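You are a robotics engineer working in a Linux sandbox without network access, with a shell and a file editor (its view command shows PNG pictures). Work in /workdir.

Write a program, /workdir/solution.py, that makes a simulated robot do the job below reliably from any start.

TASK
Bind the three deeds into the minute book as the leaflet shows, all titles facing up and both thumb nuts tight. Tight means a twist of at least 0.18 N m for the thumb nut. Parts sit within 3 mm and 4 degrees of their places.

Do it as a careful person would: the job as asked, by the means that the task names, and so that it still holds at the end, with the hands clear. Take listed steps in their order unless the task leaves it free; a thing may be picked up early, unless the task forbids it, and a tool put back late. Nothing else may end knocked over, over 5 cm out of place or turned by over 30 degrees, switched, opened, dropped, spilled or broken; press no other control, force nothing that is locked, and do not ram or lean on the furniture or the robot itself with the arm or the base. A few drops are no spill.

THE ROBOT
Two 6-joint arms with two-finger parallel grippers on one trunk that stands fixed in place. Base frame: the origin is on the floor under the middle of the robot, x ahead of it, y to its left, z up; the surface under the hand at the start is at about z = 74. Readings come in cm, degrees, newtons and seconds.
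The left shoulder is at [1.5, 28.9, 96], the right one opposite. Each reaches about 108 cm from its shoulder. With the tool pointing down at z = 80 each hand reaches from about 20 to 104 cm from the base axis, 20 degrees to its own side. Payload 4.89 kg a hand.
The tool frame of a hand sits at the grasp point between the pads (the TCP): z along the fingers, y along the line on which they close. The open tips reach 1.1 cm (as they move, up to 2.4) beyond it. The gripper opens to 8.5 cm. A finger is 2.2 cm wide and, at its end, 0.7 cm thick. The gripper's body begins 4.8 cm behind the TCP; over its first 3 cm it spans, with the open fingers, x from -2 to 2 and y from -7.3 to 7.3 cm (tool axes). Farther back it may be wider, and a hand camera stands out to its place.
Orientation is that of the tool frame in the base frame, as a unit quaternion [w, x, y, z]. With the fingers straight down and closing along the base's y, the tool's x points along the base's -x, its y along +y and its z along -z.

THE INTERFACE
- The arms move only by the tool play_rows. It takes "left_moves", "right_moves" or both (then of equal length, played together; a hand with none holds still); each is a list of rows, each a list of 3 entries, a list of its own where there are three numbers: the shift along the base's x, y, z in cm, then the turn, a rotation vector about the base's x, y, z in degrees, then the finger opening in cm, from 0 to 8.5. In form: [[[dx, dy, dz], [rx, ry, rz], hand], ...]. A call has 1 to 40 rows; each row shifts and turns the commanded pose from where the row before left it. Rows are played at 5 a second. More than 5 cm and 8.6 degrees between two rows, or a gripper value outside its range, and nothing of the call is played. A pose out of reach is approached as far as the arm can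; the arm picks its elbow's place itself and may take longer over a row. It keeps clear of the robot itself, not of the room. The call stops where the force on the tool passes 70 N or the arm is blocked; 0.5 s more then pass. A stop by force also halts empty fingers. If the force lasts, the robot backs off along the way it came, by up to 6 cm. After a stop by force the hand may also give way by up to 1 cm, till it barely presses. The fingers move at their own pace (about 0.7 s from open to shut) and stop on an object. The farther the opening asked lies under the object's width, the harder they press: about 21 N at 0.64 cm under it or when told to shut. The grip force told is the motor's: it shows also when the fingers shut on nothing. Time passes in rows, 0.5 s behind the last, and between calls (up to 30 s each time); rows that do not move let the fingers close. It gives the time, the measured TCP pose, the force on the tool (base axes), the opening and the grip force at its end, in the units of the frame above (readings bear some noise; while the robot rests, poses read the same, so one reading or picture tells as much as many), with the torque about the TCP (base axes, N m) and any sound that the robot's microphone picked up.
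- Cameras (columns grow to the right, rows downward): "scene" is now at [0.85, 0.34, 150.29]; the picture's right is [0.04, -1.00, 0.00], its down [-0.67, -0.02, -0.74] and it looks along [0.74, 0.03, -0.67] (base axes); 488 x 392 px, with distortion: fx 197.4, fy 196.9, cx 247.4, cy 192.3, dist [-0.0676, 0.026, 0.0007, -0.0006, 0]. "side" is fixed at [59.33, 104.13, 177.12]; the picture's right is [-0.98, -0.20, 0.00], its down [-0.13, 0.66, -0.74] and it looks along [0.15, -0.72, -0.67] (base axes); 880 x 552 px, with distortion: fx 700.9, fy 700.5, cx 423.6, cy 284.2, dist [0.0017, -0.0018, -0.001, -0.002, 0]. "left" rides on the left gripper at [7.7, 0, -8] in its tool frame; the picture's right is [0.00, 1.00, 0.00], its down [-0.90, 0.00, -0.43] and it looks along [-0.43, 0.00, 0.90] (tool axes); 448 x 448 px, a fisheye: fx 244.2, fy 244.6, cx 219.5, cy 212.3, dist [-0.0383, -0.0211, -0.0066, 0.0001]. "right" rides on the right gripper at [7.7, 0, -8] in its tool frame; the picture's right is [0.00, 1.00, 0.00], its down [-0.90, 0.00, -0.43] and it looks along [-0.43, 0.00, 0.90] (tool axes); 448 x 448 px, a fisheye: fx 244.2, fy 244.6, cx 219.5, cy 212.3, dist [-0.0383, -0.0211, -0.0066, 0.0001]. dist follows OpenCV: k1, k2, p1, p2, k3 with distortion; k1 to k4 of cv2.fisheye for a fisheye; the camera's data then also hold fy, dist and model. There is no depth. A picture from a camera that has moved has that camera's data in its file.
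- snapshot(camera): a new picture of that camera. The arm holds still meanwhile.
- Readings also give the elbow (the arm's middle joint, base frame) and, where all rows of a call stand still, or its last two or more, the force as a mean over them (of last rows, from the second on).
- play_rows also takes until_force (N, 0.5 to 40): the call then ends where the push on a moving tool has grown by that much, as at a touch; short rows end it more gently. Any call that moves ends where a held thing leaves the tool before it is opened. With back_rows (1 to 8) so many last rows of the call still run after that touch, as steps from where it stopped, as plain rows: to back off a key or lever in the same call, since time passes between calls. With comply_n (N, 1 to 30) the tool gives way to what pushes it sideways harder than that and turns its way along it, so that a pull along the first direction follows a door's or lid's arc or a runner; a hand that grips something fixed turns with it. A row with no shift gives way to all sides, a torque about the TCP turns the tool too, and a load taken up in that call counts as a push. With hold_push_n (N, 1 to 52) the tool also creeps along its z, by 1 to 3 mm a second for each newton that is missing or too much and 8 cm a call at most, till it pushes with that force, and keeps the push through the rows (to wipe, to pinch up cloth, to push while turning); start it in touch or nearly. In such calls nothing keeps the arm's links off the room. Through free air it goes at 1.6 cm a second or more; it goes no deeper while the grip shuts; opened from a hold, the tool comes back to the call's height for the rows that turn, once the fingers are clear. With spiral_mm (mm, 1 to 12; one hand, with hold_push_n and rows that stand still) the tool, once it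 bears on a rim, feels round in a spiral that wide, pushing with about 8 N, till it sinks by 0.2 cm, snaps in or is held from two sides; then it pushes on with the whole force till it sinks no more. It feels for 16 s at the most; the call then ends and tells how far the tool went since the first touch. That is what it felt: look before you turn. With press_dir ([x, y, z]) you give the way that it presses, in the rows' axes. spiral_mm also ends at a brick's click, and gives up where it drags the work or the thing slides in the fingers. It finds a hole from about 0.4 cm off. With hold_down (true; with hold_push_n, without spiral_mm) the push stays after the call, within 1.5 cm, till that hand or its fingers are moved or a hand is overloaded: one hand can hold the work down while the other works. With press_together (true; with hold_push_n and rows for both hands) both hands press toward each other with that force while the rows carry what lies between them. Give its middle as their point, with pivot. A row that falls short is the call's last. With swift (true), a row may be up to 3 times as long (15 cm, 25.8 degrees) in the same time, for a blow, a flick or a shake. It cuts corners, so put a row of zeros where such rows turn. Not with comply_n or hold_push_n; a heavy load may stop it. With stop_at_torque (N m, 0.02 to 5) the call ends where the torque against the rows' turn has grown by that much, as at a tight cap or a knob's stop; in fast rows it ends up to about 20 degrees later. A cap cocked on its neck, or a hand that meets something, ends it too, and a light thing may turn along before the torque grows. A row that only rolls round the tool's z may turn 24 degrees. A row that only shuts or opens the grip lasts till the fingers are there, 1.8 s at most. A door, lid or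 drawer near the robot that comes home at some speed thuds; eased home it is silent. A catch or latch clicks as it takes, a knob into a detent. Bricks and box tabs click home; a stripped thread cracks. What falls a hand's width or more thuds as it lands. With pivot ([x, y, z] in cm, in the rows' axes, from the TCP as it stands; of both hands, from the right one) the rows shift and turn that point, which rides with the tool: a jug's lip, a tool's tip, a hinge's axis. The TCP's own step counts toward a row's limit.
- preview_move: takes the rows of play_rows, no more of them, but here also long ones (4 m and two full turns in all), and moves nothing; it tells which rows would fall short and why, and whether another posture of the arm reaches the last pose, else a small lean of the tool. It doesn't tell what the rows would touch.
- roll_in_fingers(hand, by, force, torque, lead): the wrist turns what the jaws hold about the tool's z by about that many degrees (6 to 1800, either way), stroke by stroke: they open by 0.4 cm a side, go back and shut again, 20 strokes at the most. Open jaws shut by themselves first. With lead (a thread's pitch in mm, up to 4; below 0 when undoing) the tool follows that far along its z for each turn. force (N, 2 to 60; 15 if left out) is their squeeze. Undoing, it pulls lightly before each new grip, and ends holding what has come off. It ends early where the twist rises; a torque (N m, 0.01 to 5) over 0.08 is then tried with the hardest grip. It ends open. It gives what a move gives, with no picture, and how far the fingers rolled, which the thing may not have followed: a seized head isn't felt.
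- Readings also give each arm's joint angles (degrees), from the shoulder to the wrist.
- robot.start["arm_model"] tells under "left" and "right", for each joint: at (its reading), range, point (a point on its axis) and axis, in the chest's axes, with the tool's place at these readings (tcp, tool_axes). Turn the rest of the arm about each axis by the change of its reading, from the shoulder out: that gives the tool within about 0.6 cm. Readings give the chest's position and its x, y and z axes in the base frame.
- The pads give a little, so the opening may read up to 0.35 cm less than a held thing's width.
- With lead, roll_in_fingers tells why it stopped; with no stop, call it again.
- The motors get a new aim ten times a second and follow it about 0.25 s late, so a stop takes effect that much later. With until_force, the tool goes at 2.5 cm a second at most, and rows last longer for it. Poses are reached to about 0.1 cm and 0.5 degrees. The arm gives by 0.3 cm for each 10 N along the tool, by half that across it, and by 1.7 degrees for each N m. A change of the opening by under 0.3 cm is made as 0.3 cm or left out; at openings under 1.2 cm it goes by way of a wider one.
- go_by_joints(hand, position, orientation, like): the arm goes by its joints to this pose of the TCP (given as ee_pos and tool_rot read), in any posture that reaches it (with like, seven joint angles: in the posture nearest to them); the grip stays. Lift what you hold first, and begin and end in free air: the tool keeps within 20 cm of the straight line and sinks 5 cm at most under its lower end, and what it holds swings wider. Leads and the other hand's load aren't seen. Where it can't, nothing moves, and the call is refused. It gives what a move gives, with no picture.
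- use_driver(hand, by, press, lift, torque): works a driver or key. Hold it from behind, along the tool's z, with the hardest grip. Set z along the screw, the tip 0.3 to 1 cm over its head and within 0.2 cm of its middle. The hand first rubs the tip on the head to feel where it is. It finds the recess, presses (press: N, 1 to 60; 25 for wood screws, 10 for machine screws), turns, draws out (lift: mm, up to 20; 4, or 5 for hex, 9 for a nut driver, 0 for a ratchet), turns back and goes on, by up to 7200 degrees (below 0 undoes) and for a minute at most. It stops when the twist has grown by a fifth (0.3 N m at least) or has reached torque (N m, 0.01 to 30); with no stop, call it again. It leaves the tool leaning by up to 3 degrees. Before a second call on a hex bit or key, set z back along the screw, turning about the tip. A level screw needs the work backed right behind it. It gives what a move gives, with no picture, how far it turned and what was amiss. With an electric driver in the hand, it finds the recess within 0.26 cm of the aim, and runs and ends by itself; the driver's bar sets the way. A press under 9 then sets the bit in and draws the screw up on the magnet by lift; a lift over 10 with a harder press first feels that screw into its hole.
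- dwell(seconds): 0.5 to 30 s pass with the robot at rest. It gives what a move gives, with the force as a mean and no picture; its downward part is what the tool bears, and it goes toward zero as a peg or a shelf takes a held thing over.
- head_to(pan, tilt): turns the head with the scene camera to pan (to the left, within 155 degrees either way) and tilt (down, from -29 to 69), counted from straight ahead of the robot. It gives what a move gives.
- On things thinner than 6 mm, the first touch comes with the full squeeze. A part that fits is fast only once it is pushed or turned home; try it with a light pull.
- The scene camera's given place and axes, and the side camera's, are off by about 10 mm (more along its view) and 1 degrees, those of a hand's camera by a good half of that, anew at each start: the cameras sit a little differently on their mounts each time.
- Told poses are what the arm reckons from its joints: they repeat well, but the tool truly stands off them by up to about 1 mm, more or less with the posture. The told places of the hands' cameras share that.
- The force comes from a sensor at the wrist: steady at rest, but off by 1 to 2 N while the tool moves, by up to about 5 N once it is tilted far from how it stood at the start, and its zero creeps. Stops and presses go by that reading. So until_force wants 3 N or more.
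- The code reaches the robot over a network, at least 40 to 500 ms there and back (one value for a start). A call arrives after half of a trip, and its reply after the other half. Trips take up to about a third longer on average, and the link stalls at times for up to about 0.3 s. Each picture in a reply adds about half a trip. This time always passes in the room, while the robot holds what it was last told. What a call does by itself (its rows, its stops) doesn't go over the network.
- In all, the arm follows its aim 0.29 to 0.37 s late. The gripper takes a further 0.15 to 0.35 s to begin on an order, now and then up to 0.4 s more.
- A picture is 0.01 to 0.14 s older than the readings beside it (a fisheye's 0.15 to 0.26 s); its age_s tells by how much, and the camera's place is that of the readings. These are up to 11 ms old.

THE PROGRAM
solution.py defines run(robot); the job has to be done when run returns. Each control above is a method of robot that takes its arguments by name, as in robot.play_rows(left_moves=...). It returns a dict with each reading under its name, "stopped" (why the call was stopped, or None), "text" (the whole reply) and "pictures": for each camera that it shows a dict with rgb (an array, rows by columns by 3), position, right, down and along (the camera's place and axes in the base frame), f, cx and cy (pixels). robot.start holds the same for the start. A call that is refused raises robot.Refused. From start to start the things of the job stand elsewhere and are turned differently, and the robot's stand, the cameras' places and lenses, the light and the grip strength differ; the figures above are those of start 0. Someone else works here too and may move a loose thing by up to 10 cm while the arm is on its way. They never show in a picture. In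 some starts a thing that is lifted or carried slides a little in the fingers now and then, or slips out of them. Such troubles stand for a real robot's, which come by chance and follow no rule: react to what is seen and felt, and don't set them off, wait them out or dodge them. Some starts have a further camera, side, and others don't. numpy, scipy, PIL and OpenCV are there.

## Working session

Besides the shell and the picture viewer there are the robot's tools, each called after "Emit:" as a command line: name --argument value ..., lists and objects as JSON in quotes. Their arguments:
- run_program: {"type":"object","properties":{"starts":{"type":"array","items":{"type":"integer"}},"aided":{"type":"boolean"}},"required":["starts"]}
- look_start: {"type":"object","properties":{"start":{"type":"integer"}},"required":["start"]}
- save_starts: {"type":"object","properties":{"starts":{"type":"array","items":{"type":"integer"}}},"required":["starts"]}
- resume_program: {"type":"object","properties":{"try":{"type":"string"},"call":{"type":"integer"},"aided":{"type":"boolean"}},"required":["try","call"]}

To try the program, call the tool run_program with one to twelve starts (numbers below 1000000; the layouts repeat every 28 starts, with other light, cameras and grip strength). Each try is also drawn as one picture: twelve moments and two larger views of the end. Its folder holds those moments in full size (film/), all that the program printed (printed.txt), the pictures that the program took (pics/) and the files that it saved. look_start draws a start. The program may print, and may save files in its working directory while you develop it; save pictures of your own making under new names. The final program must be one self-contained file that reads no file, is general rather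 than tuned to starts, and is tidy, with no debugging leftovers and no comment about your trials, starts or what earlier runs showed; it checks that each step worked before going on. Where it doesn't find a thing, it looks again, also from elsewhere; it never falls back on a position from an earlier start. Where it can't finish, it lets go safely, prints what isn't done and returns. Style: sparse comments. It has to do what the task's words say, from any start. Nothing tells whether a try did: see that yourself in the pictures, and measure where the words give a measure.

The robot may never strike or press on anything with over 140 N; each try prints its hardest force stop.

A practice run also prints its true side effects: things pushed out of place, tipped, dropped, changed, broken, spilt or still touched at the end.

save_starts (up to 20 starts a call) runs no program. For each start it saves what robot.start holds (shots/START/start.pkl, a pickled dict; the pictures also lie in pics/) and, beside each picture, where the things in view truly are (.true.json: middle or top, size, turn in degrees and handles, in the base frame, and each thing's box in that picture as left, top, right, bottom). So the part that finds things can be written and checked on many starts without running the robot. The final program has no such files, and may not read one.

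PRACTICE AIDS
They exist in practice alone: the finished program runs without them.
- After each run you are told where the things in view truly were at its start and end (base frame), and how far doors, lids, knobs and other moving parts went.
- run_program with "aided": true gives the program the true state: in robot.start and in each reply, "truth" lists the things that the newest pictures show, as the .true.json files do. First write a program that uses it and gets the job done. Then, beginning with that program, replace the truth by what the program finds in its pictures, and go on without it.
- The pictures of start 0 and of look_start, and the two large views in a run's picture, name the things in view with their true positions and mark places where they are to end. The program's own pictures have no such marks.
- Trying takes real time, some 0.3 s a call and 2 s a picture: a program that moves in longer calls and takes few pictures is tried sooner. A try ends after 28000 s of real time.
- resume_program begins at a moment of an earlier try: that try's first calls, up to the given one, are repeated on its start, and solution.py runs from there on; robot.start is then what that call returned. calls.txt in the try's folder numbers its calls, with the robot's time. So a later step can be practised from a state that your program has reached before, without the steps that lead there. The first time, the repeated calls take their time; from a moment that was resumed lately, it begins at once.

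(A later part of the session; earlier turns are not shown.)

```bash
cd /workdir && cat src/g_job.py
```

```text
class Binder:
    def __init__(self, robot):
        self.arms = self.left, self.right = Arm(robot, 'left'), Arm(robot, 'right')
        self.book = self.yaw = self.B = self.overview = None
        self.racks, self.axes, self.misses, self.ready, self.barred = {}, {}, [], [], False

    def place(self, x, y, z):
        """A point given in the book's axes: x toward the posts, y to the left."""
        return at(self.book + self.B @ [x, y, 0], z)

    def other(self, arm):
        return self.left if arm is self.right else self.right

    def look_over(self, y):
        self.right.park()
        self.left.rise(104)
        self.left.sweep(np.array([62, y, 124.]), leaning(0, 15), gap=8.5)
        return self.left.look()

    def survey(self):
        """Finds the book, and calibrates both hand cameras on its back board."""
        for y in (18, 0, 35, -15):
            view = self.look_over(y)
            board = find_board(view, [84, y], 30, range(-30, 31, 2))
            if board.score > .3:
                break
        else:
            raise Trouble('the book was not found')
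        for arm in self.arms:
            self.other(arm).park()
            views = []
            for tilt, roll, distance in ((10, 0, 36), (25, 80, 36), (25, -80, 36), (35, -150, 30)):
                T = leaning(arm.bearing(board.point), tilt, roll * arm.side)
                P = board.point - T @ (distance * EYE_AXES @ [0, -.21, .98] + EYE)
                arm.sweep(*arm.within_reach(at(P, max(P[2], 103)), T, spare=2), gap=8.5)
                views.append(arm.look())
            fitted, mount = fit_board(views, board, fixed=arm is self.right)
            if fitted.score < .45:
                raise Trouble('the back board was not seen well enough')
            board = fitted if arm is self.left else Found(*((a + b) / 2 for a, b in zip(board[:3], fitted)))
            arm.calibrate(mount, find_cast(view if arm is self.left else views[0], board.point))
        self.right.park()
        self.book, self.yaw, self.B = board.point, board.yaw, rot(z=board.yaw)

    # The deeds and the cover

    def locate(self, plate):
        """The arm on the plate's side, and the plate as that hand's camera sees it from close by."""
        for y in (None, 0, 14, -14):
            if y is not None:
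                self.overview = self.look_over(self.book[1] + y)
            if self.overview is None:
                continue
            found, arm = max(((find_plate(self.overview, plate, self.place(0, -36 * arm.side, 0), 22, arm.side), arm)
                              for arm in self.arms), key=lambda pair: pair[0].score)
            for _ in range(3):
                if found.score < .45:
                    break
                self.other(arm).park()
                arm.rise(104)
                R, before = rot(z=found.yaw), found.point
                arm.sweep(*arm.vantage(before + R @ [-8, 0, 0], before + R @ [-12, 9 * arm.side, 21], found.yaw, found.yaw), gap=3)
                found = find_plate(arm.look(), plate, before, 14, arm.side)
                if found.score > .55 and norm(found.point - before) < 4:
                    return arm, found
        raise Trouble(f'the {plate.name} was not found')

    def plan_plate(self, arm, plate, centre, yaw):
        """The grip on the top edge that best suits both the rack and the book.

        Gives the reach to spare, the grip's pose, the tool's axes over the book and the holes in the tool frame.
        """
        plans = []
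        for lean in sorted(range(-20, 31), key=abs):
            T = leaning(yaw, lean)
            P = centre + T[:, 2]
            level = self.B @ rot(y=4) @ rot(z=-arm.side * lean) @ rot(y=-90) @ rot(z=-90 * arm.side) @ DOWN
            holes = (at(centre, plate.holes) - P) @ T - SAG * UP @ level
            spare = min(arm.spare(self.place(9.3, 0, z) - level @ holes, level, -1) for z in (82.2, 84.3))
            plans.append((min(spare, arm.spare(P, T) + .3, 3), P, T, level, holes))
        return max(plans, key=lambda plan: plan[0])

    def grip_plate(self, arm, plate, P, T, yaw):
        back = toward(yaw)
        arm.sweep(*arm.within_reach(P + 9 * UP, T, back, .3), gap=3)
        arm.travel(arm.within_reach(P + 4.5 * UP, T, back, .3))
        if arm.touch(P) > .3 or abs(arm.grip(0) - plate.thick + .1) > .35:
            arm.grip(3)
            raise Trouble(f'the {plate.name} was missed')

    def draw_nearer(self, arm, plate, found):
        """Slides a plate along its slot where no one grip reaches both the rack and the book."""
        back = toward(found.yaw)
        for by in np.arange(0, 6, .5):
            if self.plan_plate(arm, plate, found.point - by * back, found.yaw)[0] > 1:
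                break
        if by:
            T = max((leaning(found.yaw, lean) for lean in range(0, 31, 3)), key=lambda T: min(2, arm.spare(found.point + T[:, 2], T)))
            P = found.point + T[:, 2]
            self.grip_plate(arm, plate, P, T, found.yaw)
            arm.move((P + .3 * UP, T), (P + .3 * UP - by * back, T), (P - by * back, T), step=.3)
            arm.grip(3)
            arm.rise(104)
        return found._replace(point=found.point - by * back)

    def watching(self, eye):
        """A pose for the free hand that looks down on the posts from behind the held plate."""
        poses = []
        for azimuth in range(-45, 46, 5):
            for tilt in range(25, 46, 5):
                for roll in (155, 165, 175, -175, -165):
                    T = leaning(azimuth, tilt, roll)
                    for back in range(14):
                        P = self.place(9.3, 0, POST_TOP + 20) - back * toward(azimuth) - T @ EYE
                        joints, spare, height = eye.solve(P, T)
                        if spare > 1.5:
                            if height > 105 and 0 < joints[6] < 170:
                                poses.append((back + .02 * (abs(azimuth) + tilt - abs(roll)), P, T, azimuth))
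                            break
        if not poses:
            raise Trouble('the posts cannot be watched')
        _, P, T, azimuth = min(poses, key=lambda pose: pose[0])
        return (at(P - 8 * toward(azimuth), 108), T), (P, T)

    def align(self, arm, eye, holes, thick):
        """Brings the held part's holes over the posts, as the eye's camera sees them."""
        posts = self.place(9.3, 0, POST_TOP + HOVER + thick)
        for attempt in range(6):
            view, (P, T) = eye.look(), arm.measured()
            centre = at(posts, (P + T @ holes)[2] + thick / 2)
            seen = find_holes(view, centre, self.B, 2.2)
            seen = find_holes(view, centre, self.B, 4.5) if seen is None else seen
            if seen is None:
                return False
            middle, askew = seen.mean(0), heading((seen[1] - seen[0]) @ self.B) - 90
            if attempt and abs(askew) < .4 and norm((middle - posts)[:2]) < .08:
                break
            R = rot(z=-askew if abs(askew) > .4 else 0)
            if not arm.move((posts + R @ (arm.P - middle), R @ arm.T), step=1):
                return False
        return True

    def thread(self, arm, eye, holes, thick, strain, limit):
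        """Lowers the held part over both posts; it is blocked where strain has grown by the limit."""
        for aside in (.6, -.6, 1.2, -1.2):
            aligned = self.align(arm, eye, holes, thick)
            above, free = arm.P + .3 * UP, strain()
            if aligned and arm.feel_down((.8, .4, .35, .35), lambda: strain() - free > limit):
                return
            if arm.read('finger_gap') < .2:
                break
            arm.move((at(arm.P, above[2]), arm.T), (above + self.B @ [-.5, aside, 0], arm.T), step=.5)
        raise Trouble('the holes did not go onto the posts')

    def lay(self, plate):
        arm, found = self.locate(plate)
        self.racks.setdefault(arm.name, {}).setdefault(plate.name, found)
        found, eye = self.draw_nearer(arm, plate, found), self.other(arm)
        _, P, T, level, holes = self.plan_plate(arm, plate, found.point, found.yaw)
        approach, watch = self.watching(eye)
        self.grip_plate(arm, plate, P, T, found.yaw)
        arm.travel(*(arm.within_reach(P + z * UP, T, toward(found.yaw), .3) for z in (1.5, 4, 7, 12, 17, 22, 26)))
        arm.crossed = True
        P = self.place(9.3, 0, POST_TOP + 1) - level @ holes
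        behind, laid = P + self.B @ [-6, 0, 1], False
        try:
            arm.travel(*arm.crossing())
            arm.travel((behind + 19 * UP, level), (behind, level), step=3, turn=6)
            eye.sweep(*approach, gap=8.5)
            eye.travel(watch)
            arm.travel((P, level), step=2)
            self.thread(arm, eye, holes, plate.thick, lambda: -arm.read('torque') @ self.B[:, 1], .25)
            arm.grip(plate.thick + .6)
            arm.shift(self.B @ [-4.5, 0, 0], step=.5)
        except Trouble as trouble:
            print(f'{trouble}; letting go')
            self.let_go(arm)
        if norm(eye.P - watch[0]) < 1:
            laid = self.shows(eye.look(), plate)
            eye.travel(approach)
        eye.park()
        arm.park()
        if not laid:
            raise Trouble(f'the {plate.name} does not lie on the book')

    def shows(self, view, plate):
        """Whether the plate tops the stack, with both posts through it."""
        def colour(y, z, half):
            return view.flat(self.place(9.3, y, z), self.B, half, .05, likeness(view, plate))

        return colour(0, COVER, (.6, 12)).mean() > .5 and all(colour(y, POST_TOP - .3, (.4, .4)).min() < .5 for y in (-4, 4))

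    def let_go(self, arm):
        """Sets down whatever the hand still holds, and opens it."""
        if arm.gap == 0:
            if arm.grip(0) > .2:
                arm.touch(arm.within_reach(at(arm.P, TABLE + 2), arm.T, spare=0)[0], force=4)
            arm.grip(float(arm.read('finger_gap')) + 1.2)
            if arm.crossed:
                arm.shift(-5 * arm.T[:, 2], step=.5)

    # The clamp bar and the nuts

    def furniture(self):
        """The stack, the plinth, the bar's place, the posts, the leaflet's ground and the racks."""
        blocks = [Block(at(self.book, COVER), self.yaw, 22.2, 30.9), Block(self.book - .3 * UP, self.yaw, 23.9, 32.6),
                  Block(self.place(9.3, 0, COVER + self.barred), self.yaw, 2.2, 16.2),
                  *(Block(self.place(9.3, y, POST_TOP + self.barred), self.yaw, 2.5, 2.5) for y in (-4, 4)),
                  Block(self.place(38, 0, 101), self.yaw, 40, 70)]
        for plates in self.racks.values():
            centre, yaw = np.mean([p.point for p in plates.values()], 0), np.mean([p.yaw for p in plates.values()])
            blocks.append(Block(at(centre, TABLE + 1), yaw, 24.5, 15.4))
            blocks += [Block(at(centre + y * toward(yaw + 90), 80), yaw, 24.5, 3.5) for y in (-4.5, 4.5)]
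        return blocks

    def spot(self, view, part, centre, reach, avoid=()):
        """A loose part at about centre's height, the table's or the cover's."""
        def allowed(points):
            if centre[2] >= COVER:
                free = [blocks[0].beside(points) < -.9, *(post.beside(points) > .5 for post in blocks[3:5])]
            else:
                sight = (view.eye - points) / (view.eye - points)[..., 2:]
                free = [block.beside(points + sight * (block.top - points)[..., 2:]) > .3 for block in blocks[:5]]
                free += [block.beside(points) > .3 for block in blocks if block.top[2] > TABLE + 2]
                free += [(points - self.book) @ self.B[:, 0] > -30]
            return np.all(free + [norm((points - point)[..., :2]) > 2 for point in avoid], 0)

        blocks = self.furniture()
        found = (find_bar if part is BAR else find_nut)(view, centre, reach, allowed)
        if not found or part is BAR:
            return found
        under = [block.top[2] for block in blocks if block.beside(found.point) < 0 and block.top[2] < centre[2] + 1.1]
        return found._replace(point=at(found.point, max(under, default=TABLE)))

    def spot_all(self, view, centre, reach, avoid):
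        first = self.spot(view, NUT, centre, reach, avoid)
        second = first and self.spot(view, NUT, centre, reach, [*avoid, first.point])
        return [found for found in (first, second, self.spot(view, BAR, centre, reach, avoid)) if found]

    def look_down(self, arm, eye, target, twist=None, gap=8.5):
        self.other(arm).park()
        arm.rise(CARRY + 2.5)
        arm.sweep(*arm.vantage(target, eye, self.yaw if twist is None else twist), gap=gap)
        return arm.look()

    def scan_cover(self):
        view = self.look_down(self.left, self.place(-9, 0, 112), at(self.book, COVER))
        self.ready = self.spot_all(view, at(self.book, COVER), 16, [])
        return view

    def scan_table(self, part):
        """Looks for a part from one place after another; gives it and the other parts round it."""
        for arm, x, y, z in [(self.left, -17, 20, 122), (self.right, -17, -20, 122), (self.left, -8, 40, 118),
                             (self.right, -8, -40, 118), (self.left, -24, 0, 110), (self.left, 0, -22, 110), (self.left, 4, 22, 110)]:
            centre = self.place(max(x, -8), y, TABLE)
            view = self.look_down(arm, self.place(x, y, z), centre)
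            found = self.spot(view, part, centre, 32, self.misses)
            if found:
                return found, self.spot_all(view, at(found.point, TABLE), 12, [found.point])
        self.misses = []
        raise Trouble(f'no {part.name} was found')

    def look_closer(self, arm, found, twist):
        view = self.look_down(arm, at(found.point, 98), found.point, twist, found.part.width + 1)
        seen = self.spot(view, found.part, found.point, 2)
        if not seen:
            self.misses.append(found.point)
            raise Trouble(f'the {found.part.name} is not where it was seen')
        return seen

    def seize(self, arm, part, P, T):
        """Comes down on a part and grips it; gives the TCP's place."""
        arm.sweep(*arm.within_reach(at(P, CARRY + 2.5), T, spare=.3), gap=part.width + 1)
        arm.travel((at(P, max(P[2] + 2.5, CARRY)), T))
        arm.settle(.1)
        short = arm.touch(P)
        if 0 < short < .4:
            arm.shift(.15 * UP)
        if short >= .4 or abs(arm.grip(0) - part.width + .05) > .3:
            arm.grip(part.width + 1)
            raise Trouble(f'the {part.name} was missed')
        return arm.measured()[0]

    def plan_fetch(self, arms, found, near):
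        """The best way to bring a part to a free spot on the cover, after the least dragging."""
        part, both = found.part, np.array([0, 180])
        spots = [(-6 if self.barred else 0, y) for y in (-3.5, 3.5, -10.5, 10.5)]
        if part is BAR:
            holds, spots = [(part, found.yaw + both, self.yaw + 90 + both)], [(-7.5, 0), (-1, 0), (4, 0)]
        elif part is TIPPED:
            holds = [(part._replace(width=width), found.yaw + turn + both, self.left.bearing(self.book) + turn + both)
< truncated lines 292-295 >
... found)
        for drag in (0, .5, 1, 1.5, 2, 3, 4, 6, 9, 12, 16, 20):
            point, plans = found.point + self.B @ [-drag, 0, part.low], []
            for arm, (hold, twists, ends) in product(arms, holds):
                ways = grasps(arm, point, hold.width + 1, twists, here, rolls=part.rolls, shifts=part.shifts)
                for way, (rank, spot) in product({way.lean: way for way in ways[::-1]}.values(), enumerate(spots)):
                    goal = self.place(*spot, COVER + part.low)
                    ground = goal + np.linspace(-.5, .5, 9)[:, None] * (part.length - 2.5) * self.B[:, 1]
                    if all(block.clearance(ground) > 2 for block in there if block.top[2] > goal[2]):
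                        for end in grasps(arm, goal, hold.width + 1, ends, there, [way.lean])[:1]:
                            plans.append(Plan(way.cost + end.cost / 2 + .2 * rank, arm, hold, drag, way, end))
            if plans:
                return min(plans, key=lambda plan: plan.cost)
        self.misses.append(found.point)
        raise Trouble(f'the {part.name} cannot be reached')

    def obstacles(self, parts, but):
        others = [found for found in parts if norm(found.point - but.point) > 2 and not found.part is but.part is BAR]
        return self.furniture() + [block_of(found) for found in others]

    def drag(self, arm, found, by, slack=.45):
        """Draws a part toward the robot under the shut fingertips."""
        top, way = found.point + found.part.height * UP, -by * self.B[:, 0]
        poses = grasps(arm, top, 0, self.yaw + np.array([0, 90, -90]), self.furniture(), shifts=found.part.shifts)
        if not poses:
            raise Trouble(f'the {found.part.name} cannot be dragged clear')
        P, T = poses[0].P, poses[0].T
        arm.sweep(at(P, CARRY + 2.5), T, gap=.1)
        arm.travel((at(P, max(P[2] + slack + .6, CARRY)), T))
        if 0 < arm.touch(P - slack * UP, force=4) < 2 * slack:
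            arm.move((arm.P - .1 * UP, T), (arm.P - .1 * UP + way, T), step=.4)
        arm.rise(CARRY + 2.5)
        return found._replace(point=found.point + way)

    def fetch(self, found, near):
        """Brings a part onto the cover, where the left hand can grip it at the slant that the posts need."""
        plan = self.plan_fetch(self.arms, found._replace(part=BAR if found.part is BAR else NUT), near)
        for _ in range(5):
            arm, found = plan.arm, self.look_closer(plan.arm, found, plan.start.twist)
            plan = self.plan_fetch(self.arms if found.part is TIPPED else [arm], found, near)
            if not plan.drag:
                break
            found = self.drag(plan.arm, found, plan.drag + .5)
        else:
            raise Trouble(f'the {found.part.name} did not come clear')
        arm, P, T, height = plan.arm, plan.end.P, plan.end.T, CARRY + 2.5 * (found.part is BAR)
        self.other(arm).park()
        self.seize(arm, plan.hold, plan.start.P, plan.start.T)
        arm.rise(height)
        arm.sweep(at(P, height), T, step=2)
        arm.touch(P - .3 * UP, force=4, step=.25)
        arm.grip(plan.hold.width + 1.2)
        arm.rise(CARRY + 2.5)

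    def gather(self):
        """Brings the nuts to the middle of the cover first, out of the bar's way."""
        for _ in range(4):
            self.scan_cover()
            nuts = [found for found in self.ready if found.part is not BAR]
            astray = [found for found in nuts if abs((found.point - self.book) @ self.B[:, 0]) > 1.5]
            if astray:
                self.fetch(astray[0], self.ready)
            elif len(nuts) < 2:
                self.fetch(*self.scan_table(NUT))
            else:
                break

    def tip_over(self, found, twist, leans):
        """Gives a nut on the cover a quarter turn, by rocking the hand from one lean to the other."""
        def pose(lean, height):
            T = leaning(twist, lean)
            return found.point + height * UP - T @ middle, T

        arm, after = self.left, NUT if found.part is TIPPED else TIPPED
        middle = [.3 * np.sign(leans[0]) * np.sign(after.height - found.part.height), 0, tip(NUT.width)]
        self.seize(arm, NUT, *pose(leans[0], found.part.height / 2 + .05))
        arm.travel(*(pose(lean, 2.3) for lean in np.linspace(*leans, 16)))
        arm.touch(pose(leans[1], after.height / 2 - .3)[0], force=4, step=.25)
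        arm.grip(NUT.width + 1)

    def topple(self, found):
        """Draws the upright bar away from the posts, or else sets it down at a slant so that it falls flat."""
        arm = self.left
        ways = grasps(arm, found.point + found.part.low * UP, 2, [found.yaw - 180], self.obstacles(self.ready, found),
                      (0, 15, 30), found.part.rolls, found.part.shifts)
        if not ways or (found.point - self.book) @ self.B[:, 0] > 7:
            self.drag(arm, found, 3, slack=1.3)
            return
        self.seize(arm, found.part, ways[0].P, ways[0].T)
        T = self.B @ rot(y=-40) @ leaning(90, ways[0].lean)
        P = pinch(self.place(-5, 0, COVER), T, 1)
        arm.rise(CARRY + 2.5)
        arm.sweep(at(P, CARRY + 2.5), T, step=2)
        arm.touch(P, force=4, step=.25)
        arm.grip(2.2)
        arm.shift(-3 * T[:, 2], step=.5)

    def staged(self, part, azimuth):
        """A part lying on the cover as the left hand needs it; it is fetched, shifted and righted until it does."""
        facing = self.left.bearing(self.book)
        for _ in range(7):
            view = self.scan_cover()
            lying = [found for found in self.ready if (found.part is BAR) == (part is BAR)]
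            if not lying:
                upright = part is BAR and find_strip(view, at(self.book, COVER), self.yaw)
                if upright:
                    self.topple(upright)
                else:
                    self.fetch(*self.scan_table(part))
                continue
            found = self.look_closer(self.left, lying[0], azimuth)
            if part is BAR:
                twist, leans = self.yaw + (found.yaw - self.yaw) % 180, [-45]
            elif found.part is NUT:
                twist, leans = azimuth, [35]
            elif found.part is UPTURNED:
                twist, leans = facing + 90, [-50, 40]
            else:
                twist = facing + (found.yaw + 90 - facing) % 180
                leans = [40, -50] if toward(found.yaw + 90) @ toward(twist) > 0 else [-50, 40]
            ways = grasps(self.left, found.point + part.low * UP, part.width + 1, [twist], self.obstacles(self.ready, found), leans)
            if len(ways) < len(leans) or part is BAR and abs(twist - self.yaw - 90) > 20:
                self.fetch(found, self.ready)
            elif found.part is part:
                return found
            else:
                self.tip_over(found, twist, leans)
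        raise Trouble(f'the {part.name} could not be laid ready')

    def thread_bar(self):
        arm, posts = self.left, self.place(9.3, 0, POST_TOP + HOVER + BAR.low)
        slants = [(self.B @ rot(y=-roll) @ leaning(-90, lean, 180), lean) for roll in range(15) for lean in (45, 40, 50, 55)]
        T, lean = max(slants, key=lambda slant: min(.7, arm.spare(pinch(posts, slant[0], 2), slant[0])))
        found = self.staged(BAR, self.yaw + 90)
        U = leaning((found.yaw - self.yaw) % 180 + self.yaw - 180, lean, 180)
        holes = (found.point + .5 * UP - self.seize(arm, BAR, pinch(found.point + BAR.low * UP, U, 2), U)) @ U
        P = self.place(9.3, 0, POST_TOP + 1.2) - T @ holes
        arm.rise(CARRY + 2.5)
        arm.sweep(at(P - 4 * self.B[:, 0], CARRY + 2.5), T)
        try:
            arm.travel((P - 2 * self.B[:, 0], T), (P, T), step=2)
            self.thread(arm, arm, holes, BAR.height, lambda: arm.give()[2], .2)
        except Trouble:
            arm.travel((P + 1.5 * UP, T), (P + self.B @ [-16, 0, 1.5], T))
            raise
        arm.grip(3.2)
        arm.rise(CARRY + 2.5)

    def bears_bar(self, view):
        """Whether the clamp bar hides the cover all along the line of the posts."""
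        return bool(view.flat(self.place(9.4, 0, BAR_TOP), self.B, (.7, 7.3), .1, likeness(view, PLATES[-1])).mean() < .12)

    def fit_bar(self):
        """Threads the bar and presses it home with the fingertips; its height shows that the stack lies flat."""
        self.barred = self.bears_bar(self.scan_cover())
        if not self.barred:
            self.thread_bar()
        arm, top, self.barred = self.left, self.place(9.3, 0, BAR_TOP), True
        T = leaning(arm.bearing(top), 35)
        P = pinch(top, T, 0)
        arm.sweep(P + 4 * UP, T, gap=.1)
        short = arm.touch(P - .6 * UP, force=4, step=.25)
        drops, self.barred = [.35] * int((short - .6) / .35), short > 0
        home = self.barred and arm.feel_down(drops, lambda: arm.give()[2] > .2)
        arm.rise(CARRY + 2.5)
        if not home:
            raise Trouble('the clamp bar is not home')

    def start_nut(self, post, azimuth):
        """Takes a nut from the cover and starts it on the post's thread; gives the post's place as felt."""
        arm, T = self.left, leaning(azimuth + 20, 35)
        found = self.staged(NUT, azimuth + 20)
        held = self.seize(arm, NUT, pinch(found.point + NUT.low * UP, T, 2.5), T) - found.point
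        above = post + held + 1.3 * UP
        arm.rise(above[2])
        for search_first in (False, True, True):
            arm.travel((above, T), step=2)
            arm.touch(post + held - .6 * UP, force=4, step=.25)
            if arm.read('finger_gap') < 2:
                break
            if search_first:
                arm.move((arm.P, T), (arm.P, T), hold_push_n=6, spiral_mm=7, press_dir=[0, 0, -1])
            arm.P, arm.T = arm.measured()
            axis = at(arm.P - held, POST_TOP)
            arm.shift(-.25 * UP)
            arm.swivel(axis, azimuth - 30)
            seated = arm.measured()[0]
            axis = at(axis + seated - arm.P, POST_TOP)
            arm.move((seated + .35 * UP, arm.T))
            if arm.give()[2] < -.25:
                arm.move((seated, arm.T))
                arm.grip(3.3)
                return axis
        arm.travel((above, T), (self.place(-6, 0, above[2]), T), step=2)
        raise Trouble('the thumb nut did not catch the thread')

    def spin(self, axis, azimuth, cycles):
        """Runs the nut down by rubbing the open pads along it, each in turn."""
        T, R = leaning(azimuth, 35), rot(z=azimuth)
        centre = pinch(at(axis, BAR_TOP + .25), T, 2.5) - .1 * R[:, 0]
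        orbit = [(centre + R @ [1.15 * np.cos(t), .7 * np.clip(1.6 * np.sin(t), -1, 1), 0], T) for t in np.arange(8) * np.pi / 4]
        self.left.swivel(axis, azimuth)
        self.left.move((centre, T), *orbit * cycles, orbit[0], (centre, T))

    def stroke(self, axis, azimuth):
        """Grips and turns the nut; gives the post's place, bettered by how the hand gave way, and the most twist felt."""
        def yielded():
            return arm.T[:, 1] * (arm.give() @ arm.T[:, 1])

        def twist_at(angle, gap):
            arm.swivel(axis, angle, gap=gap)
            return (arm.read('torque') + np.cross((arm.P - axis) / 100, arm.read('contact_force')))[2]

        arm, angles, felt, most = self.left, azimuth + np.arange(40, -41, -5), [0, 0], 0
        idle = np.polyfit(angles[::-2], [twist_at(angle, 4) for angle in angles[::-2]], 2)
        arm.settle(.15)
        arm.move((pinch(at(axis, BAR_TOP + .25), arm.T, NUT.width), arm.T))
        if abs(arm.grip(0) - NUT.width) > .3:
            raise Trouble('the thumb nut is not on its post')
        axis = axis + yielded()
        arm.shift(yielded())
        for angle in angles[1:]:
            felt.append(twist_at(angle, 0) - np.polyval(idle, angle))
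            most = max(most, np.mean(felt[-3:]))
            if most > MOST_TWIST:
                break
        axis = axis + yielded()
        arm.grip(3.3)
        return axis, most

    def wring(self, axis, azimuth, times):
        """Twists with the fingers shutting on the move, which gets more from a weak grip."""
        arm, T = self.left, leaning(azimuth + 40, 35)
        for _ in range(times):
            arm.swivel(axis, azimuth + 40, gap=6.5)
            arm.move((pinch(at(axis, BAR_TOP + .25), T, NUT.width), T))
            arm.swivel(axis, azimuth - 40, step=8.1, turn=8.4, gap=0, stop_at_torque=MOST_TWIST)
            arm.grip(3.3)

    def screw(self, y):
        """Brings a nut onto the post, unless one is there, and turns it until it withstands the twist asked."""
        arm, post = self.left, self.place(9.3, y, POST_TOP)
        azimuth = arm.bearing(post)
        if y in self.axes or find_nut(self.scan_cover(), at(post, 83), .6):
            axis, T = self.axes.pop(y, post), leaning(azimuth - 30, 35)
            arm.sweep(pinch(axis + 3 * UP, T, NUT.width), T, gap=4)
            arm.touch(pinch(axis, T, NUT.width))
        else:
            axis = self.start_nut(post, azimuth)
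        for cycles in [25] + [4] * 10:
            axis, twist = self.stroke(axis, azimuth)
            if twist < .12:
                self.spin(axis, azimuth, cycles)
            elif twist < MOST_TWIST:
                self.wring(axis, azimuth, 1 + round(60 * (MOST_TWIST - twist)))
            if twist > LEAST_TWIST:
                self.axes[y] = axis
                return arm.rise(CARRY + 2.5)
        raise Trouble('the thumb nut did not come tight')

    def even_out(self):
        """Tightens the nuts by turns, since each eases the other."""
        for y in (-4, 4, -4, 4):
            self.screw(y)

    def attempt(self, step, *arguments, tries=5):
        """Does a step, and starts it anew after a mishap."""
        for left in range(tries)[::-1]:
            try:
                return step(*arguments)
            except (Trouble, self.left.robot.Refused) as trouble:
                print(f'{trouble}; ' + ('trying again' if left else 'no more tries'))
                for arm in self.arms:
                    with suppress(Trouble):
                        self.let_go(arm)
                        arm.park()
        raise Trouble

    def withdraw(self):
        for arm in self.arms:
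            arm.park()


def run(robot):
    job = Binder(robot)
    steps = [('find the book', job.survey), *((f'lay the {plate.name}', job.lay, plate) for plate in PLATES),
             ('gather the nuts', job.gather), ('fit the clamp bar', job.fit_bar),
             ('screw on the right nut', job.screw, -4), ('screw on the left nut', job.screw, 4),
             ('tighten both nuts evenly', job.even_out), ('clear the hands', job.withdraw)]
    for i, (_, *step) in enumerate(steps):
        try:
            job.attempt(*step)
        except Trouble:
            if step != [job.gather]:
                print('Not done:', ', '.join(name for name, *_ in steps[i:]))
                return
    print('The deeds are bound and both nuts are tight.')
```

```bash
cd /workdir && cat src/c_view.py src/d_marks.py src/e_find.py src/f_grasp.py
```

```text
class View:
    """A picture from a hand's fisheye; mount corrects the camera's told place and axes."""

    def __init__(self, picture, mount, cast):
        self.rgb = picture['rgb'].astype(np.float32)
        level = np.log(cv2.GaussianBlur(self.rgb, (0, 0), .6) + 8)
        self.chroma = level[..., [0, 2]] - level[..., 1:2] - np.float32(cast)
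        self.told = np.array(picture['position'])
        self.told_axes = Rotation.from_matrix(np.c_[picture['right'], picture['down'], picture['along']]).as_matrix()
        self.focal = np.array([picture['f'], picture['fy']])
        self.middle = np.array([picture['cx'], picture['cy']])
        self.lens = [*picture['dist'][::-1], 1]
        self.remount(mount)

    def remount(self, mount):
        self.eye, self.axes = self.told + self.told_axes @ mount[:3], self.told_axes @ rot(*mount[3:])

    def pixels(self, points):
        c = (points - self.eye) @ self.axes
        r = norm(c[..., :2]) + 1e-9
        angle = np.minimum(np.arctan2(r, c[..., 2]), 1.25)
        return c[..., :2] * (angle * np.polyval(self.lens, angle ** 2) / r)[..., None] * self.focal + self.middle

    def flat(self, centre, R, half, res, image=None):
        """The patch of a plane round centre: rows run along R's x, columns along its y."""
        a, b = (np.arange(-round(h / res), round(h / res) + 1) * res for h in half)
        uv = self.pixels(centre + a[:, None, None] * R[:, 0] + b[:, None] * R[:, 1]).astype(np.float32)
        if image is None:
            return cv2.remap(self.rgb, uv[..., 0], uv[..., 1], cv2.INTER_CUBIC).clip(0, 255)
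        return cv2.remap(image, uv[..., 0], uv[..., 1], cv2.INTER_LINEAR)


def board_outline(centre, yaw):
    """Points on the back board's edge and their outward normals."""
    points, normals = [], []
    for s in (1, -1):
        for y in np.linspace(-14.6, 14.6, 30):
            points.append([11 * s, y, 0])
            normals.append([s, 0, 0])
        for x in np.linspace(-10.3, 10.3, 22):
            points.append([x, 15.35 * s, 0])
            normals.append([0, s, 0])
    R = rot(z=yaw)
    return at(centre, BOARD) + np.array(points) @ R.T, np.array(normals) @ R.T


def trace_edge(view, points, normals, reach):
    """The steepest fall from cream to brass within reach (pixels) of each outline point."""
    uv = view.pixels(points)
    along = view.pixels(points + .05 * np.cross(normals, UP)) - uv
    along /= norm(along)[:, None] + 1e-9
    out = along[:, ::-1] * [1, -1]
    out *= np.sign(((view.pixels(points + .05 * normals) - uv) * out).sum(1))[:, None]
    steps = np.arange(-reach - 2, reach + 2.01, .25)
    lines = [uv[:, None] + steps[:, None] * out[:, None] + k * along[:, None] for k in (-1.5, -.5, .5, 1.5)]
    profile = np.mean([map_coordinates(view.rgb[..., 2], line.T[::-1], order=1).T for line in lines], 0)
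    fall = -4 * gaussian_filter1d(profile, 2.5, axis=1, order=1)
    i, n = fall[:, 8:-8].argmax(1) + 8, np.arange(len(uv))
    a, b, c = fall[n, i - 1], fall[n, i], fall[n, i + 1]
    offset = steps[i] + .25 * np.clip(.5 * (a - c) / (a - 2 * b + c - 1e-9), -1, 1)
    good = (b > 6) & (i > 8) & (i < len(steps) - 9) & (norm(uv - view.middle) < 205)
    return uv + offset[:, None] * out, out, good


def fit_board(views, board, fixed=False):
    """The board and the camera's mount that fit its outline in all views; the score is the share that fits."""
    def roughly(view, mount):
        view.remount(mount)
        return find_board(view, board.point, 6, board.yaw + np.arange(-5, 6))

    mounts = [np.array([0, 0, depth, 0, 0, 0]) for depth in np.arange(-4, 4.1, .8)]
    x = np.r_[board.point[:2], board.yaw, max(mounts, key=lambda mount: sum(roughly(view, mount).score for view in views)), 0]
    for reach in (6, 5, 3, 2):
        seen = []
        for view in views:
            view.remount(x[3:9])
            guess = roughly(view, x[3:9])[:2] if reach == 6 else (x[:2], x[2])
            seen.append(trace_edge(view, *board_outline(*guess), reach))

        def misfit(x):
            points, errors = board_outline(x[:2], x[2])[0], []
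            for view, (uv, out, good) in zip(views, seen):
                view.remount(x[3:9])
                errors.append((((view.pixels(points) - uv) * out).sum(1) + x[9])[good])
            return np.r_[np.concatenate(errors), .3 * x[3:], 3 * fixed * (x[:3] - [*board.point[:2], board.yaw])]

        fit = least_squares(misfit, x, loss='soft_l1' if reach > 3 else 'cauchy', f_scale=.4)
        x = fit.x
    return Found(at(x, BOARD), x[2], np.sum(np.abs(fit.fun[:-10]) < .6) / (104 * len(views))), x[3:9]


FINE = .02
RADIUS = np.hypot(*np.mgrid[-35:36, -35:36]) * FINE


def mean_over(image, mask):
    return cv2.filter2D(image, -1, mask.astype(np.float32) / mask.sum())


def best_pair(scores, centre, R, swing):
    """The two points 8 cm apart, within swing of R's y, that score best together, and the lower score."""
    rows, cols = scores[0].shape
    best = (-np.inf,)
    for across in range(-round(swing / FINE), round(swing / FINE) + 1, 4):
        apart = round(np.sqrt((8 / FINE) ** 2 - across ** 2))
        a, b = max(0, -across), rows - max(0, across)
        both = np.minimum(scores[0][a:b, :-apart], scores[1][a + across:b + across, apart:])
        i, j = np.unravel_index(both.argmax(), both.shape)
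        if both[i, j] > best[0]:
            best = both[i, j], (i + a, j), (i + a + across, j + apart)
    points = []
    for score, (i, j) in zip(scores, best[1:]):
        i, j = max(i - 11, 0), max(j - 11, 0)
        near = score[i:i + 23, j:j + 23]
        di, dj = np.unravel_index(near.argmax(), near.shape)
        points.append(centre + R @ [i + di - rows // 2, j + dj - cols // 2, 0] * FINE)
    return np.array(points), best[0]


def find_holes(view, centre, R, reach):
    """A part's two holes in the plane through centre, or None."""
    patch = cv2.GaussianBlur(view.flat(centre, R, (reach + .7, reach + 4.7), FINE), (0, 0), 1.5)
    ground = cv2.medianBlur(patch.astype(np.uint8), 75).astype(np.float32)
    odd = np.minimum(norm(np.log((patch + 10) / (ground + 10))) / .5, 1)
    score = mean_over(odd, RADIUS < .35) - mean_over(odd, (RADIUS > .38) & (RADIUS < .6))
    score = score[30:-30, 30:-30]
    points, quality = best_pair([score, score], centre, R, min(reach, 2))
    return points if quality > .25 and abs(norm(points[1] - points[0]) - 8) < .42 else None


def window(half, res):
    """The offsets of the cells of a level square patch."""
    n = round(half / res)
    return np.dstack([*np.mgrid[-n:n + 1, -n:n + 1] * res, np.zeros((2 * n + 1,) * 2)])


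def peak(score, centre, reach, res, allowed=None, yaw=0):
    """The best score within reach of a level patch's centre, and its place."""
    cells = window(len(score) // 2 * res, res)
    points = centre + cells @ rot(z=yaw).T
    score = np.where((abs(cells).max(2) <= reach) & (allowed(points) if allowed else True), score, -np.inf)
    return score.max(), points[np.unravel_index(score.argmax(), score.shape)]


def search(view, image, pattern, size, centre, reach, yaws, res, allowed=None):
    """The level pose near centre at which pattern scores best.

    pattern gets a function that averages the image over a box (x0, x1, y0, y1) in the pose's axes.
    """
    best = Found(centre, 0, -np.inf)
    n, pad = round(reach / res), [round(s / res) + 1 for s in size]
    for yaw in yaws:
        R = rot(z=yaw)
        total = cv2.integral(view.flat(centre, R, [(n + p) * res for p in pad], res, image), sdepth=cv2.CV_64F)

        def box(x0, x1, y0, y1):
            i, k, j, l = (round(v / res) + p for v, p in zip((x0, x1, y0, y1), np.repeat(pad, 2)))
            corner = [total[a:a + 2 * n + 1, b:b + 2 * n + 1] for a in (i, k + 1) for b in (j, l + 1)]
            return (corner[0] - corner[1] - corner[2] + corner[3]) / ((k + 1 - i) * (l + 1 - j))

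        score, point = peak(pattern(box), centre, reach + res, res, allowed, yaw)
        if score > best.score:
            best = Found(point, yaw, score)
    return best


def find_cast(view, book):
    """The colour that the grey table round the book has in this camera."""
    patch = view.flat(at(book, TABLE), np.eye(3), (20, 30), .5, view.chroma)
    x, y = np.abs(np.mgrid[-40:41, -60:61]) / 2
    patch = patch[(x > 16) | (y > 20)]
    return np.median(patch[np.argsort(norm(patch - [.04, -.1]))[:len(patch) // 3]], 0)


def find_board(view, centre, reach, yaws):
    """The cream back board inside its brass rim."""
    def pattern(box):
        steps = [box(9.4, 10.4, -14, 14) - box(11.1, 11.7, -14, 14), box(-10.4, -9.4, -14, 14) - box(-11.7, -11.1, -14, 14),
                 box(-10, 10, 13.8, 14.8) - box(-10, 10, 15.5, 16), box(-10, 10, -14.8, -13.8) - box(-10, 10, -16, -15.5)]
        return (np.min(steps, 0) + np.mean(steps, 0)) / 2

    return search(view, np.log(view.rgb[..., 2] + 8), pattern, (12, 16.5), at(centre, BOARD), reach, yaws, .25)


def likeness(view, plate):
    off = (heading(view.chroma.T).T - plate.hue + 180) % 360 - 180
    return np.clip(2 - np.abs(off) / plate.spread, 0, 1) * np.clip(norm(view.chroma) / plate.depth - 1, 0, 1)


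def find_plate(view, plate, centre, reach, side):
    """A plate standing near centre with its face to that side, by the near half of its top edge."""
    def pattern(box):
        def band(x0, x1, y0, y1):
            return box(x0, x1, *sorted((side * y0, side * y1)))

        face = np.minimum(band(1, 7, .1, 1.6), band(7, 14, .1, 1.6))
        beyond = np.maximum(band(0, 7, -.8, -.1), band(7, 14, -.8, -.1))
        return face - beyond + .4 * (band(.1, 2, .1, .6) - band(-2, -.1, .1, .6) - 1)

    like, end = likeness(view, plate), at(centre, plate.top) - [14, 0, 0]
    point, yaw, *_ = search(view, like, pattern, (14, 1.6), end, reach, range(-36, 37, 3), .3)
    point, yaw, score, _ = search(view, like, pattern, (14, 1.6), point, 1.5, yaw + np.arange(-3, 3.1, .5), .08)
    return Found(point + rot(z=yaw) @ [plate.length / 2, -side * plate.rim, 0], yaw, score)


def brass_patch(view, centre, half, res):
    """How much each cell of a level patch looks like brass, or like glare amid brass."""
    red, blue = cv2.split(view.flat(centre, np.eye(3), (half, half), res, view.chroma))
    brass = np.clip((-blue - red.clip(0) - .1) / .22, 0, 1)
    glare = np.clip((view.flat(centre, np.eye(3), (half, half), res)[..., 1] - 170) / 30, 0, 1)
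    amid = cv2.morphologyEx(brass, cv2.MORPH_CLOSE, np.uint8(window(1, res)[2] < .95))
    return np.maximum(brass, np.minimum(amid, glare))


def nut_pose(view, point):
    """How the nut near point lies: its top is smooth, its side knurled, and its hole is left of its yaw."""
    def fit(shape):
        return peak(mean_over(patch - .5, shape) * shape.mean(), point, .6, .04)

    def side_view(along, across):
        return (abs(across) < .9) & (abs(along) < np.where(across < .5, 1.3, .75))

    patch, cells = brass_patch(view, point, 2.4, .04), window(1.6, .04)
    roundness, middle = fit(norm(cells) < 1.33)
    shade = np.log(view.flat(middle, np.eye(3), (1.6, 1.6), .04)[..., 1] + 8)
    detail = cv2.GaussianBlur(shade, (0, 0), 1.5) - cv2.GaussianBlur(shade, (0, 0), 4)
    sides = {yaw: fit(side_view(cells @ toward(yaw), cells @ toward(yaw + 90))) for yaw in range(0, 360, 5)}
    yaw = max(sides, key=lambda yaw: sides[yaw][0])
    if detail[norm(cells) < .7].std() < .028:
        return middle, 0, NUT
    return (middle, 0, UPTURNED) if roundness > 1.15 * sides[yaw][0] else (sides[yaw][1], yaw, TIPPED)


def find_nut(view, centre, reach, allowed=None):
    """A lone spot of brass on the surface at centre's height."""
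    patch, cells = brass_patch(view, centre + 1.1 * UP, reach + 2.4, .2), window(2.4, .2)
    ring, sector = abs(norm(cells) - 2.05) < .35, heading(cells.T).T // 45 % 8
    around = np.sort([mean_over(patch, ring & (sector == k)) for k in range(8)], 0)[5:].mean(0)
    score, point = peak(mean_over(patch, norm(cells) < 1.05) - around, centre + 1.1 * UP, reach, .2, allowed)
    if score < .45:
        return None
    point, yaw, part = nut_pose(view, point)
    return Found(at(point, centre[2]), yaw, score, part)


def find_bar(view, centre, reach, allowed=None):
    """A plain grey strip with two dark holes, on the surface at centre's height."""
    image = np.dstack([np.log(view.rgb.mean(2) + 25), norm(view.chroma)])

    def pattern(box):
        holes = []
        for x in (-4, 4):
            around = [box(x - 1.6, x - .8, -.4, .4), box(x + .8, x + 1.6, -.4, .4), box(x - .3, x + .3, .6, .7) + .06, box(x - .3, x + .3, -.7, -.6) + .06]
            holes.append((np.min(around, 0) - box(x - .2, x + .2, -.2, .2))[..., 0])
        strip = np.array([box(x, x + 2, -.6, .6) for x in (-7.5, -3, -1, 1, 5.5)])
        return np.min(holes, 0) - .2 * np.ptp(strip[..., 0], axis=0) - np.maximum(strip[..., 1].max(0) - .15, 0)

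    point, yaw, score, _ = search(view, image, pattern, (7.5, 1), centre + UP, reach, range(0, 180, 3), .2, allowed)
    if score < 0:
        return None
    point, yaw, score, _ = search(view, image, pattern, (7.5, 1), point, .5, yaw + np.arange(-3, 3.1, .5), .05)
    return Found(at(point, centre[2]), yaw, score, BAR) if score > .13 else None


def find_strip(view, centre, yaw):
    """The clamp bar against the red cover, for when its holes don't show."""
    def pattern(box):
        ends = (box(-9, -8.3, -.3, .3) + box(8.3, 9, -.3, .3)) / 2
        inside = np.max([box(x, x + 3.7, -.3, .3) for x in (-7.4, -3.7, 0, 3.7)], 0)
        return np.minimum(box(-7.5, 7.5, .6, 1.1), ends) - inside

    found = search(view, likeness(view, PLATES[-1]), pattern, (9, 1.1), centre + 2 * UP, 11, yaw + np.arange(40, 141, 2), .1)
    return Found(at(found.point, centre[2]), found.yaw, found.score, EDGEWISE) if found.score > .7 else None


def tip(gap):
    """How far the fingertips reach beyond the TCP."""
    return np.interp(gap, [0, 2, 3, 4, 6, 8.5], [2.4, 2.33, 2.27, 2.17, 1.85, 1.1])


def pinch(spot, T, gap):
    """The TCP's place when the pads' lowest edge or corner straddles spot."""
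    corners = np.array([[x, y, tip(gap)] for x in (-1.1, 1.1) for y in (-gap / 2, gap / 2)]) @ T.T
    low = corners[:, 2].min()
    offset = np.average(corners, 0, np.exp((low - corners[:, 2]) / .35))
    return spot - at(offset - T[:, 1] * (offset @ T[:, 1]), low)


def gripper_shape(gap):
    """Points on the outside of the gripper and its camera, in the tool frame."""
    behind = np.arange(-tip(gap), 14, .5)
    wide = np.interp(behind, [-2.3, -1, 1.7, 2.2, 7.5, 10], [*gap / 2 + np.array([.8, 1.3, 1.3, 3]), 6.8, 4.6])
    thick = np.interp(behind, [1.7, 2.2, 7, 8], [1.1, 1.9, 2.2, 5.4])
    body = [np.c_[x * thick, y * wide, -behind] for x in (-1, 0, 1) for y in (-1, 0, 1) if x or y]
    camera = [[x, y, z] for x in (6, 8, 10) for y in (-2, 0, 2) for z in (-7, -10.6)]
    return np.vstack([points[points[:, 2] < -2] if not points[0, 1] else points for points in body] + [camera])


class Block:
    """A box standing on the floor; top is the middle of its upper face."""

    def __init__(self, top, yaw, length, width):
        self.top, self.axes, self.half = top, rot(z=yaw), np.array([length, width]) / 2

    def beside(self, points):
        return (np.abs((points - self.top) @ self.axes[:, :2]) - self.half).max(-1)

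    def clearance(self, points):
        return np.maximum(self.beside(points), points[:, 2] - self.top[2]).min()


def block_of(found):
    return Block(found.point + found.part.height * UP, found.yaw, found.part.length, found.part.width)


def grasps(arm, spot, gap, twists, blocks, leans=(0, 15, -15, 30, -30, 42, -42), rolls=(0,), shifts=(0,)):
    """Ways to bring the fingertips down on spot, the best first."""
    shape, ways = gripper_shape(gap), []
    for twist, lean in product(twists, leans):
        for roll, shift in product(rolls, shifts):
            T = rot(z=twist) @ rot(y=-lean) @ rot(x=roll) @ DOWN
            P = pinch(spot - shift * np.sign(lean) * toward(twist), T, gap)
            joints, spare, _ = arm.solve(P, T)
            if arm.spare(at(P, CARRY + 2.5), T) < .6 or abs(joints[6]) > 150 or not 39 < joints[5] < 141:
                continue
            room = min(block.clearance(P + shape @ T.T) for block in blocks if block.top[2] > spot[2])
            if room > .4:
                cost = 3 * max(0, 1.3 - room) + .01 * abs(lean) + .1 * abs(roll) + 1.5 * shift ** 2 + .003 * abs(joints[6]) + .1 * max(0, 5 - spare)
                ways.append(Grasp(cost, twist, lean, P, T))
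            if not -2 < room < 1.3:
                break
    return sorted(ways, key=lambda way: way.cost)
```

```bash
cd /workdir && sed -n 282,300p src/g_job.py; cat dev/dbg.py dev/dbg2.py; cat dev/t34.py; cat dev/e31.py
```

```text
        return arm.measured()[0]

    def plan_fetch(self, arms, found, near):
        """The best way to bring a part to a free spot on the cover, after the least dragging."""
        part, both = found.part, np.array([0, 180])
        spots = [(-6 if self.barred else 0, y) for y in (-3.5, 3.5, -10.5, 10.5)]
        if part is BAR:
            holds, spots = [(part, found.yaw + both, self.yaw + 90 + both)], [(-7.5, 0), (-1, 0), (4, 0)]
        elif part is TIPPED:
            holds = [(part._replace(width=width), found.yaw + turn + both, self.left.bearing(self.book) + turn + both)
                     for width, turn in ((part.width, 0), (part.length, 90))]
        else:
            holds = [(part, range(0, 360, 15), range(0, 360, 15))]
        here, there = self.obstacles(near, found), self.obstacles(self.ready, found)
        for drag in (0, .5, 1, 1.5, 2, 3, 4, 6, 9, 12, 16, 20):
            point, plans = found.point + self.B @ [-drag, 0, part.low], []
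            for arm, (hold, twists, ends) in product(arms, holds):
                ways = grasps(arm, point, hold.width + 1, twists, here, rolls=part.rolls, shifts=part.shifts)
                for way, (rank, spot) in product({way.lean: way for way in ways[::-1]}.values(), enumerate(spots)):


import pickle as _pk, time as _time, traceback as _tb
np.set_printoptions(precision=2, suppress=True, linewidth=220)
_N=[0];TRUTH={};VERB=[True];NUTS=[]
_print=print;_LOG=open('log.txt','w')
def log(*a,**k):
    k.pop('flush',0);_print(*a,file=_LOG,flush=True,**k)
def print(*a,**k):
    _print(*a,**k);log('SAY',*a,**k)
def _truth(r):
    for t in r.get('truth') or []: TRUTH[t['name']]=t
    n=[t for t in r.get('truth') or [] if t['name']=='thumb nut']
    if n: NUTS[:]=n
Part.__repr__=lambda s:s.name
_move=Arm.move
_SKIP=('left_','right_','time','chest','head','left joints','right joints','stops so')
def _mv(s,*way,**kw):
    ok=_move(s,*way,**kw);r=s.reply;h=s.name
    _truth(r)
    P,T=s.measured()
    log('  t=%.0f'%r['time'],h[0],P,'dP',P-s.P,'dR',turn_of(T@s.T.T).round(1),'F',r[h+'_contact_force'],'M',r[h+'_torque'],'g',r[h+'_finger_gap'],r[h+'_grip_force'],*(['NOTOK q',np.round(r[h+'_joint angles']).astype(int)] if not ok else []),
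          *[l for l in r['text'].split('\n') if not l.startswith(_SKIP)])
    return ok
Arm.move=_mv
def _look(s,name=''):
    r=s.robot.snapshot(camera=s.name);p=r['pictures'][s.name]
    _truth(r)
    n='v%03d%s'%(_N[0],name);_N[0]+=1
    _pk.dump({'pic':p,'mount':s.mount,'cast':s.cast,'P':s.P,'T':s.T,'hand':s.name,'truth':r.get('truth')},open(n+'.pkl','wb'))
    cv2.imwrite(n+'.png',p['rgb'][:,:,::-1]);log('LOOK',n,s.name,'|',*['%s %s y%.1f t%.1f z%s;'%(t['name'],t['centre'],t['yaw'],t['tilt'],t.get('foot_top_z')) for t in r.get('truth') or [] if t['name'].split()[0] in('thumb','clamp','back','yellow','green','blue','red')]);return View(p,s.mount,s.cast)
Arm.look=_look
def _log(f):
    def g(*a,**k):
        t=_time.process_time();r=f(*a,**k);log('FIND',f.__name__,*[x.name for x in a if isinstance(x,(Plate,Part))],str(r).replace('\n',' ').replace('np.float64','').replace('array',''),'%.1fs'%(_time.process_time()-t));return r
    return g
find_strip,find_plate,find_nut,find_bar,find_holes,fit_board,find_cast=map(_log,(find_strip,find_plate,find_nut,find_bar,find_holes,fit_board,find_cast))
def side(robot,name):
    r=robot.snapshot(camera='side');cv2.imwrite(name+'.png',r['pictures']['side']['rgb'][:,:,::-1])
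    return r.get('truth')




def _step(f):
    def g(s,*a,**k):
        log('STEP',f.__name__,*[x.name if hasattr(x,'name') else x.part and x.part.name if isinstance(x,Found) else x for x in a if not isinstance(x,(list,np.ndarray)) and not callable(x)],'t=%.0f'%max(x.reply['time'] for x in s.arms),flush=True)
        r=f(s,*a,**k)
        _pk.dump({'job':{k:v for k,v in s.__dict__.items() if k in('book','yaw','B')},'racks':{k:{n:tuple(p) for n,p in v.items()} for k,v in s.racks.items()},'cal':[(x.mount,x.cast) for x in s.arms]},open('state.pkl','wb'))
        return r
    return g
for _n in ('survey','lay','draw_nearer','fetch','fit_bar','screw','start_nut','spin','seize','tip_over','drag','staged','thread','thread_bar','wring','topple'):
    if hasattr(Binder,_n): setattr(Binder,_n,_step(getattr(Binder,_n)))

_stroke=Binder.stroke;_wring=Binder.wring
def _nutyaw(s,axis):
    if 'truth' not in s.left.robot.start: return None
    for c in('side','scene'):
        try: r=s.left.robot.snapshot(camera=c)
        except s.left.robot.Refused: continue
        n=[t for t in r.get('truth') or [] if t['name']=='thumb nut' and norm(np.array(t['centre'])-axis)<2]
        if n: return n[0]['yaw'],n[0]['centre']
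def _st(s,axis,az):
    r=_stroke(s,axis,az);log('STROKE',r[0],round(r[1],2),_nutyaw(s,axis));return r
def _wr(s,axis,az,n):
    _wring(s,axis,az,n);log('WRUNG',_nutyaw(s,axis))
Binder.stroke=_st;Binder.wring=_wr
exec(open('dev/lib.py').read())
ims=[]
for run,ns in (('042_start356',(1,2,3,4)),('042_start356',(6,7,8,9))):
    vs=[V(run,n) for n in ns];b=find_board(V(run,ns[0]-1),[84,18],30,range(-30,31,2))
    f,m=fit_board(vs,b);print(b,f,m)
    for v in vs:
        v.remount(m);p,n=board_outline(f.point,f.yaw);uv,out,good=trace_edge(v,p,n,3);e=((v.pixels(p)-uv)*out).sum(1)
        print(v.d['pic'].get('age_s'),[ (int(good[a:b].sum()),round(float(np.median(e[a:b][good[a:b]])),2),round(float(np.std(e[a:b][good[a:b]])),2)) for a,b in((0,30),(30,52),(52,82),(82,104))])
        im=cv2.resize(v.rgb,None,fx=2,fy=2,interpolation=cv2.INTER_CUBIC)
        for q in v.pixels(p): cv2.circle(im,tuple((q*2+.5).round().astype(int)),1,(255,0,0),-1)
        ims.append(im[40:560,180:680])
sheet(ims,4,'w/a.png')


def restore(robot,run):
    d=_pk.load(open(f'/workdir/runs/{run}/state.pkl','rb'));job=Binder(robot);job.__dict__.update(d['job'])
    job.racks={k:{n:Found(*p) for n,p in v.items()} for k,v in d['racks'].items()}
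    for a,(m,c) in zip(job.arms,d['cal']):
        a.mount,a.cast=m,c;g=float(a.read('finger_gap'));a.gap=0 if a.read('grip_force')>5 else min(8.5,round(g,1))
    return job

def run(robot):
    job=restore(robot,'042_start354');arm=job.left
    def show(n):
        for c in ('scene','side','left'):
            try: r=robot.snapshot(camera=c)
            except robot.Refused: continue
            cv2.imwrite(f'{n}_{c}.png',r['pictures'][c]['rgb'][:,:,::-1]);print(n,c,[(t['centre'],t['yaw'],t['tilt']) for t in r['truth'] if t['name']=='thumb nut'])
    show('a');top=job.place(9.3,0,BAR_TOP)
    T = leaning(arm.bearing(top), 35);P = pinch(top, T, 0)
    arm.sweep(P + 4 * UP, T, gap=.1);show('b')
    arm.touch(P - .6 * UP, force=4, step=.25);show('c')
    arm.rise(CARRY+2.5);job.scan_cover();show('d')
```

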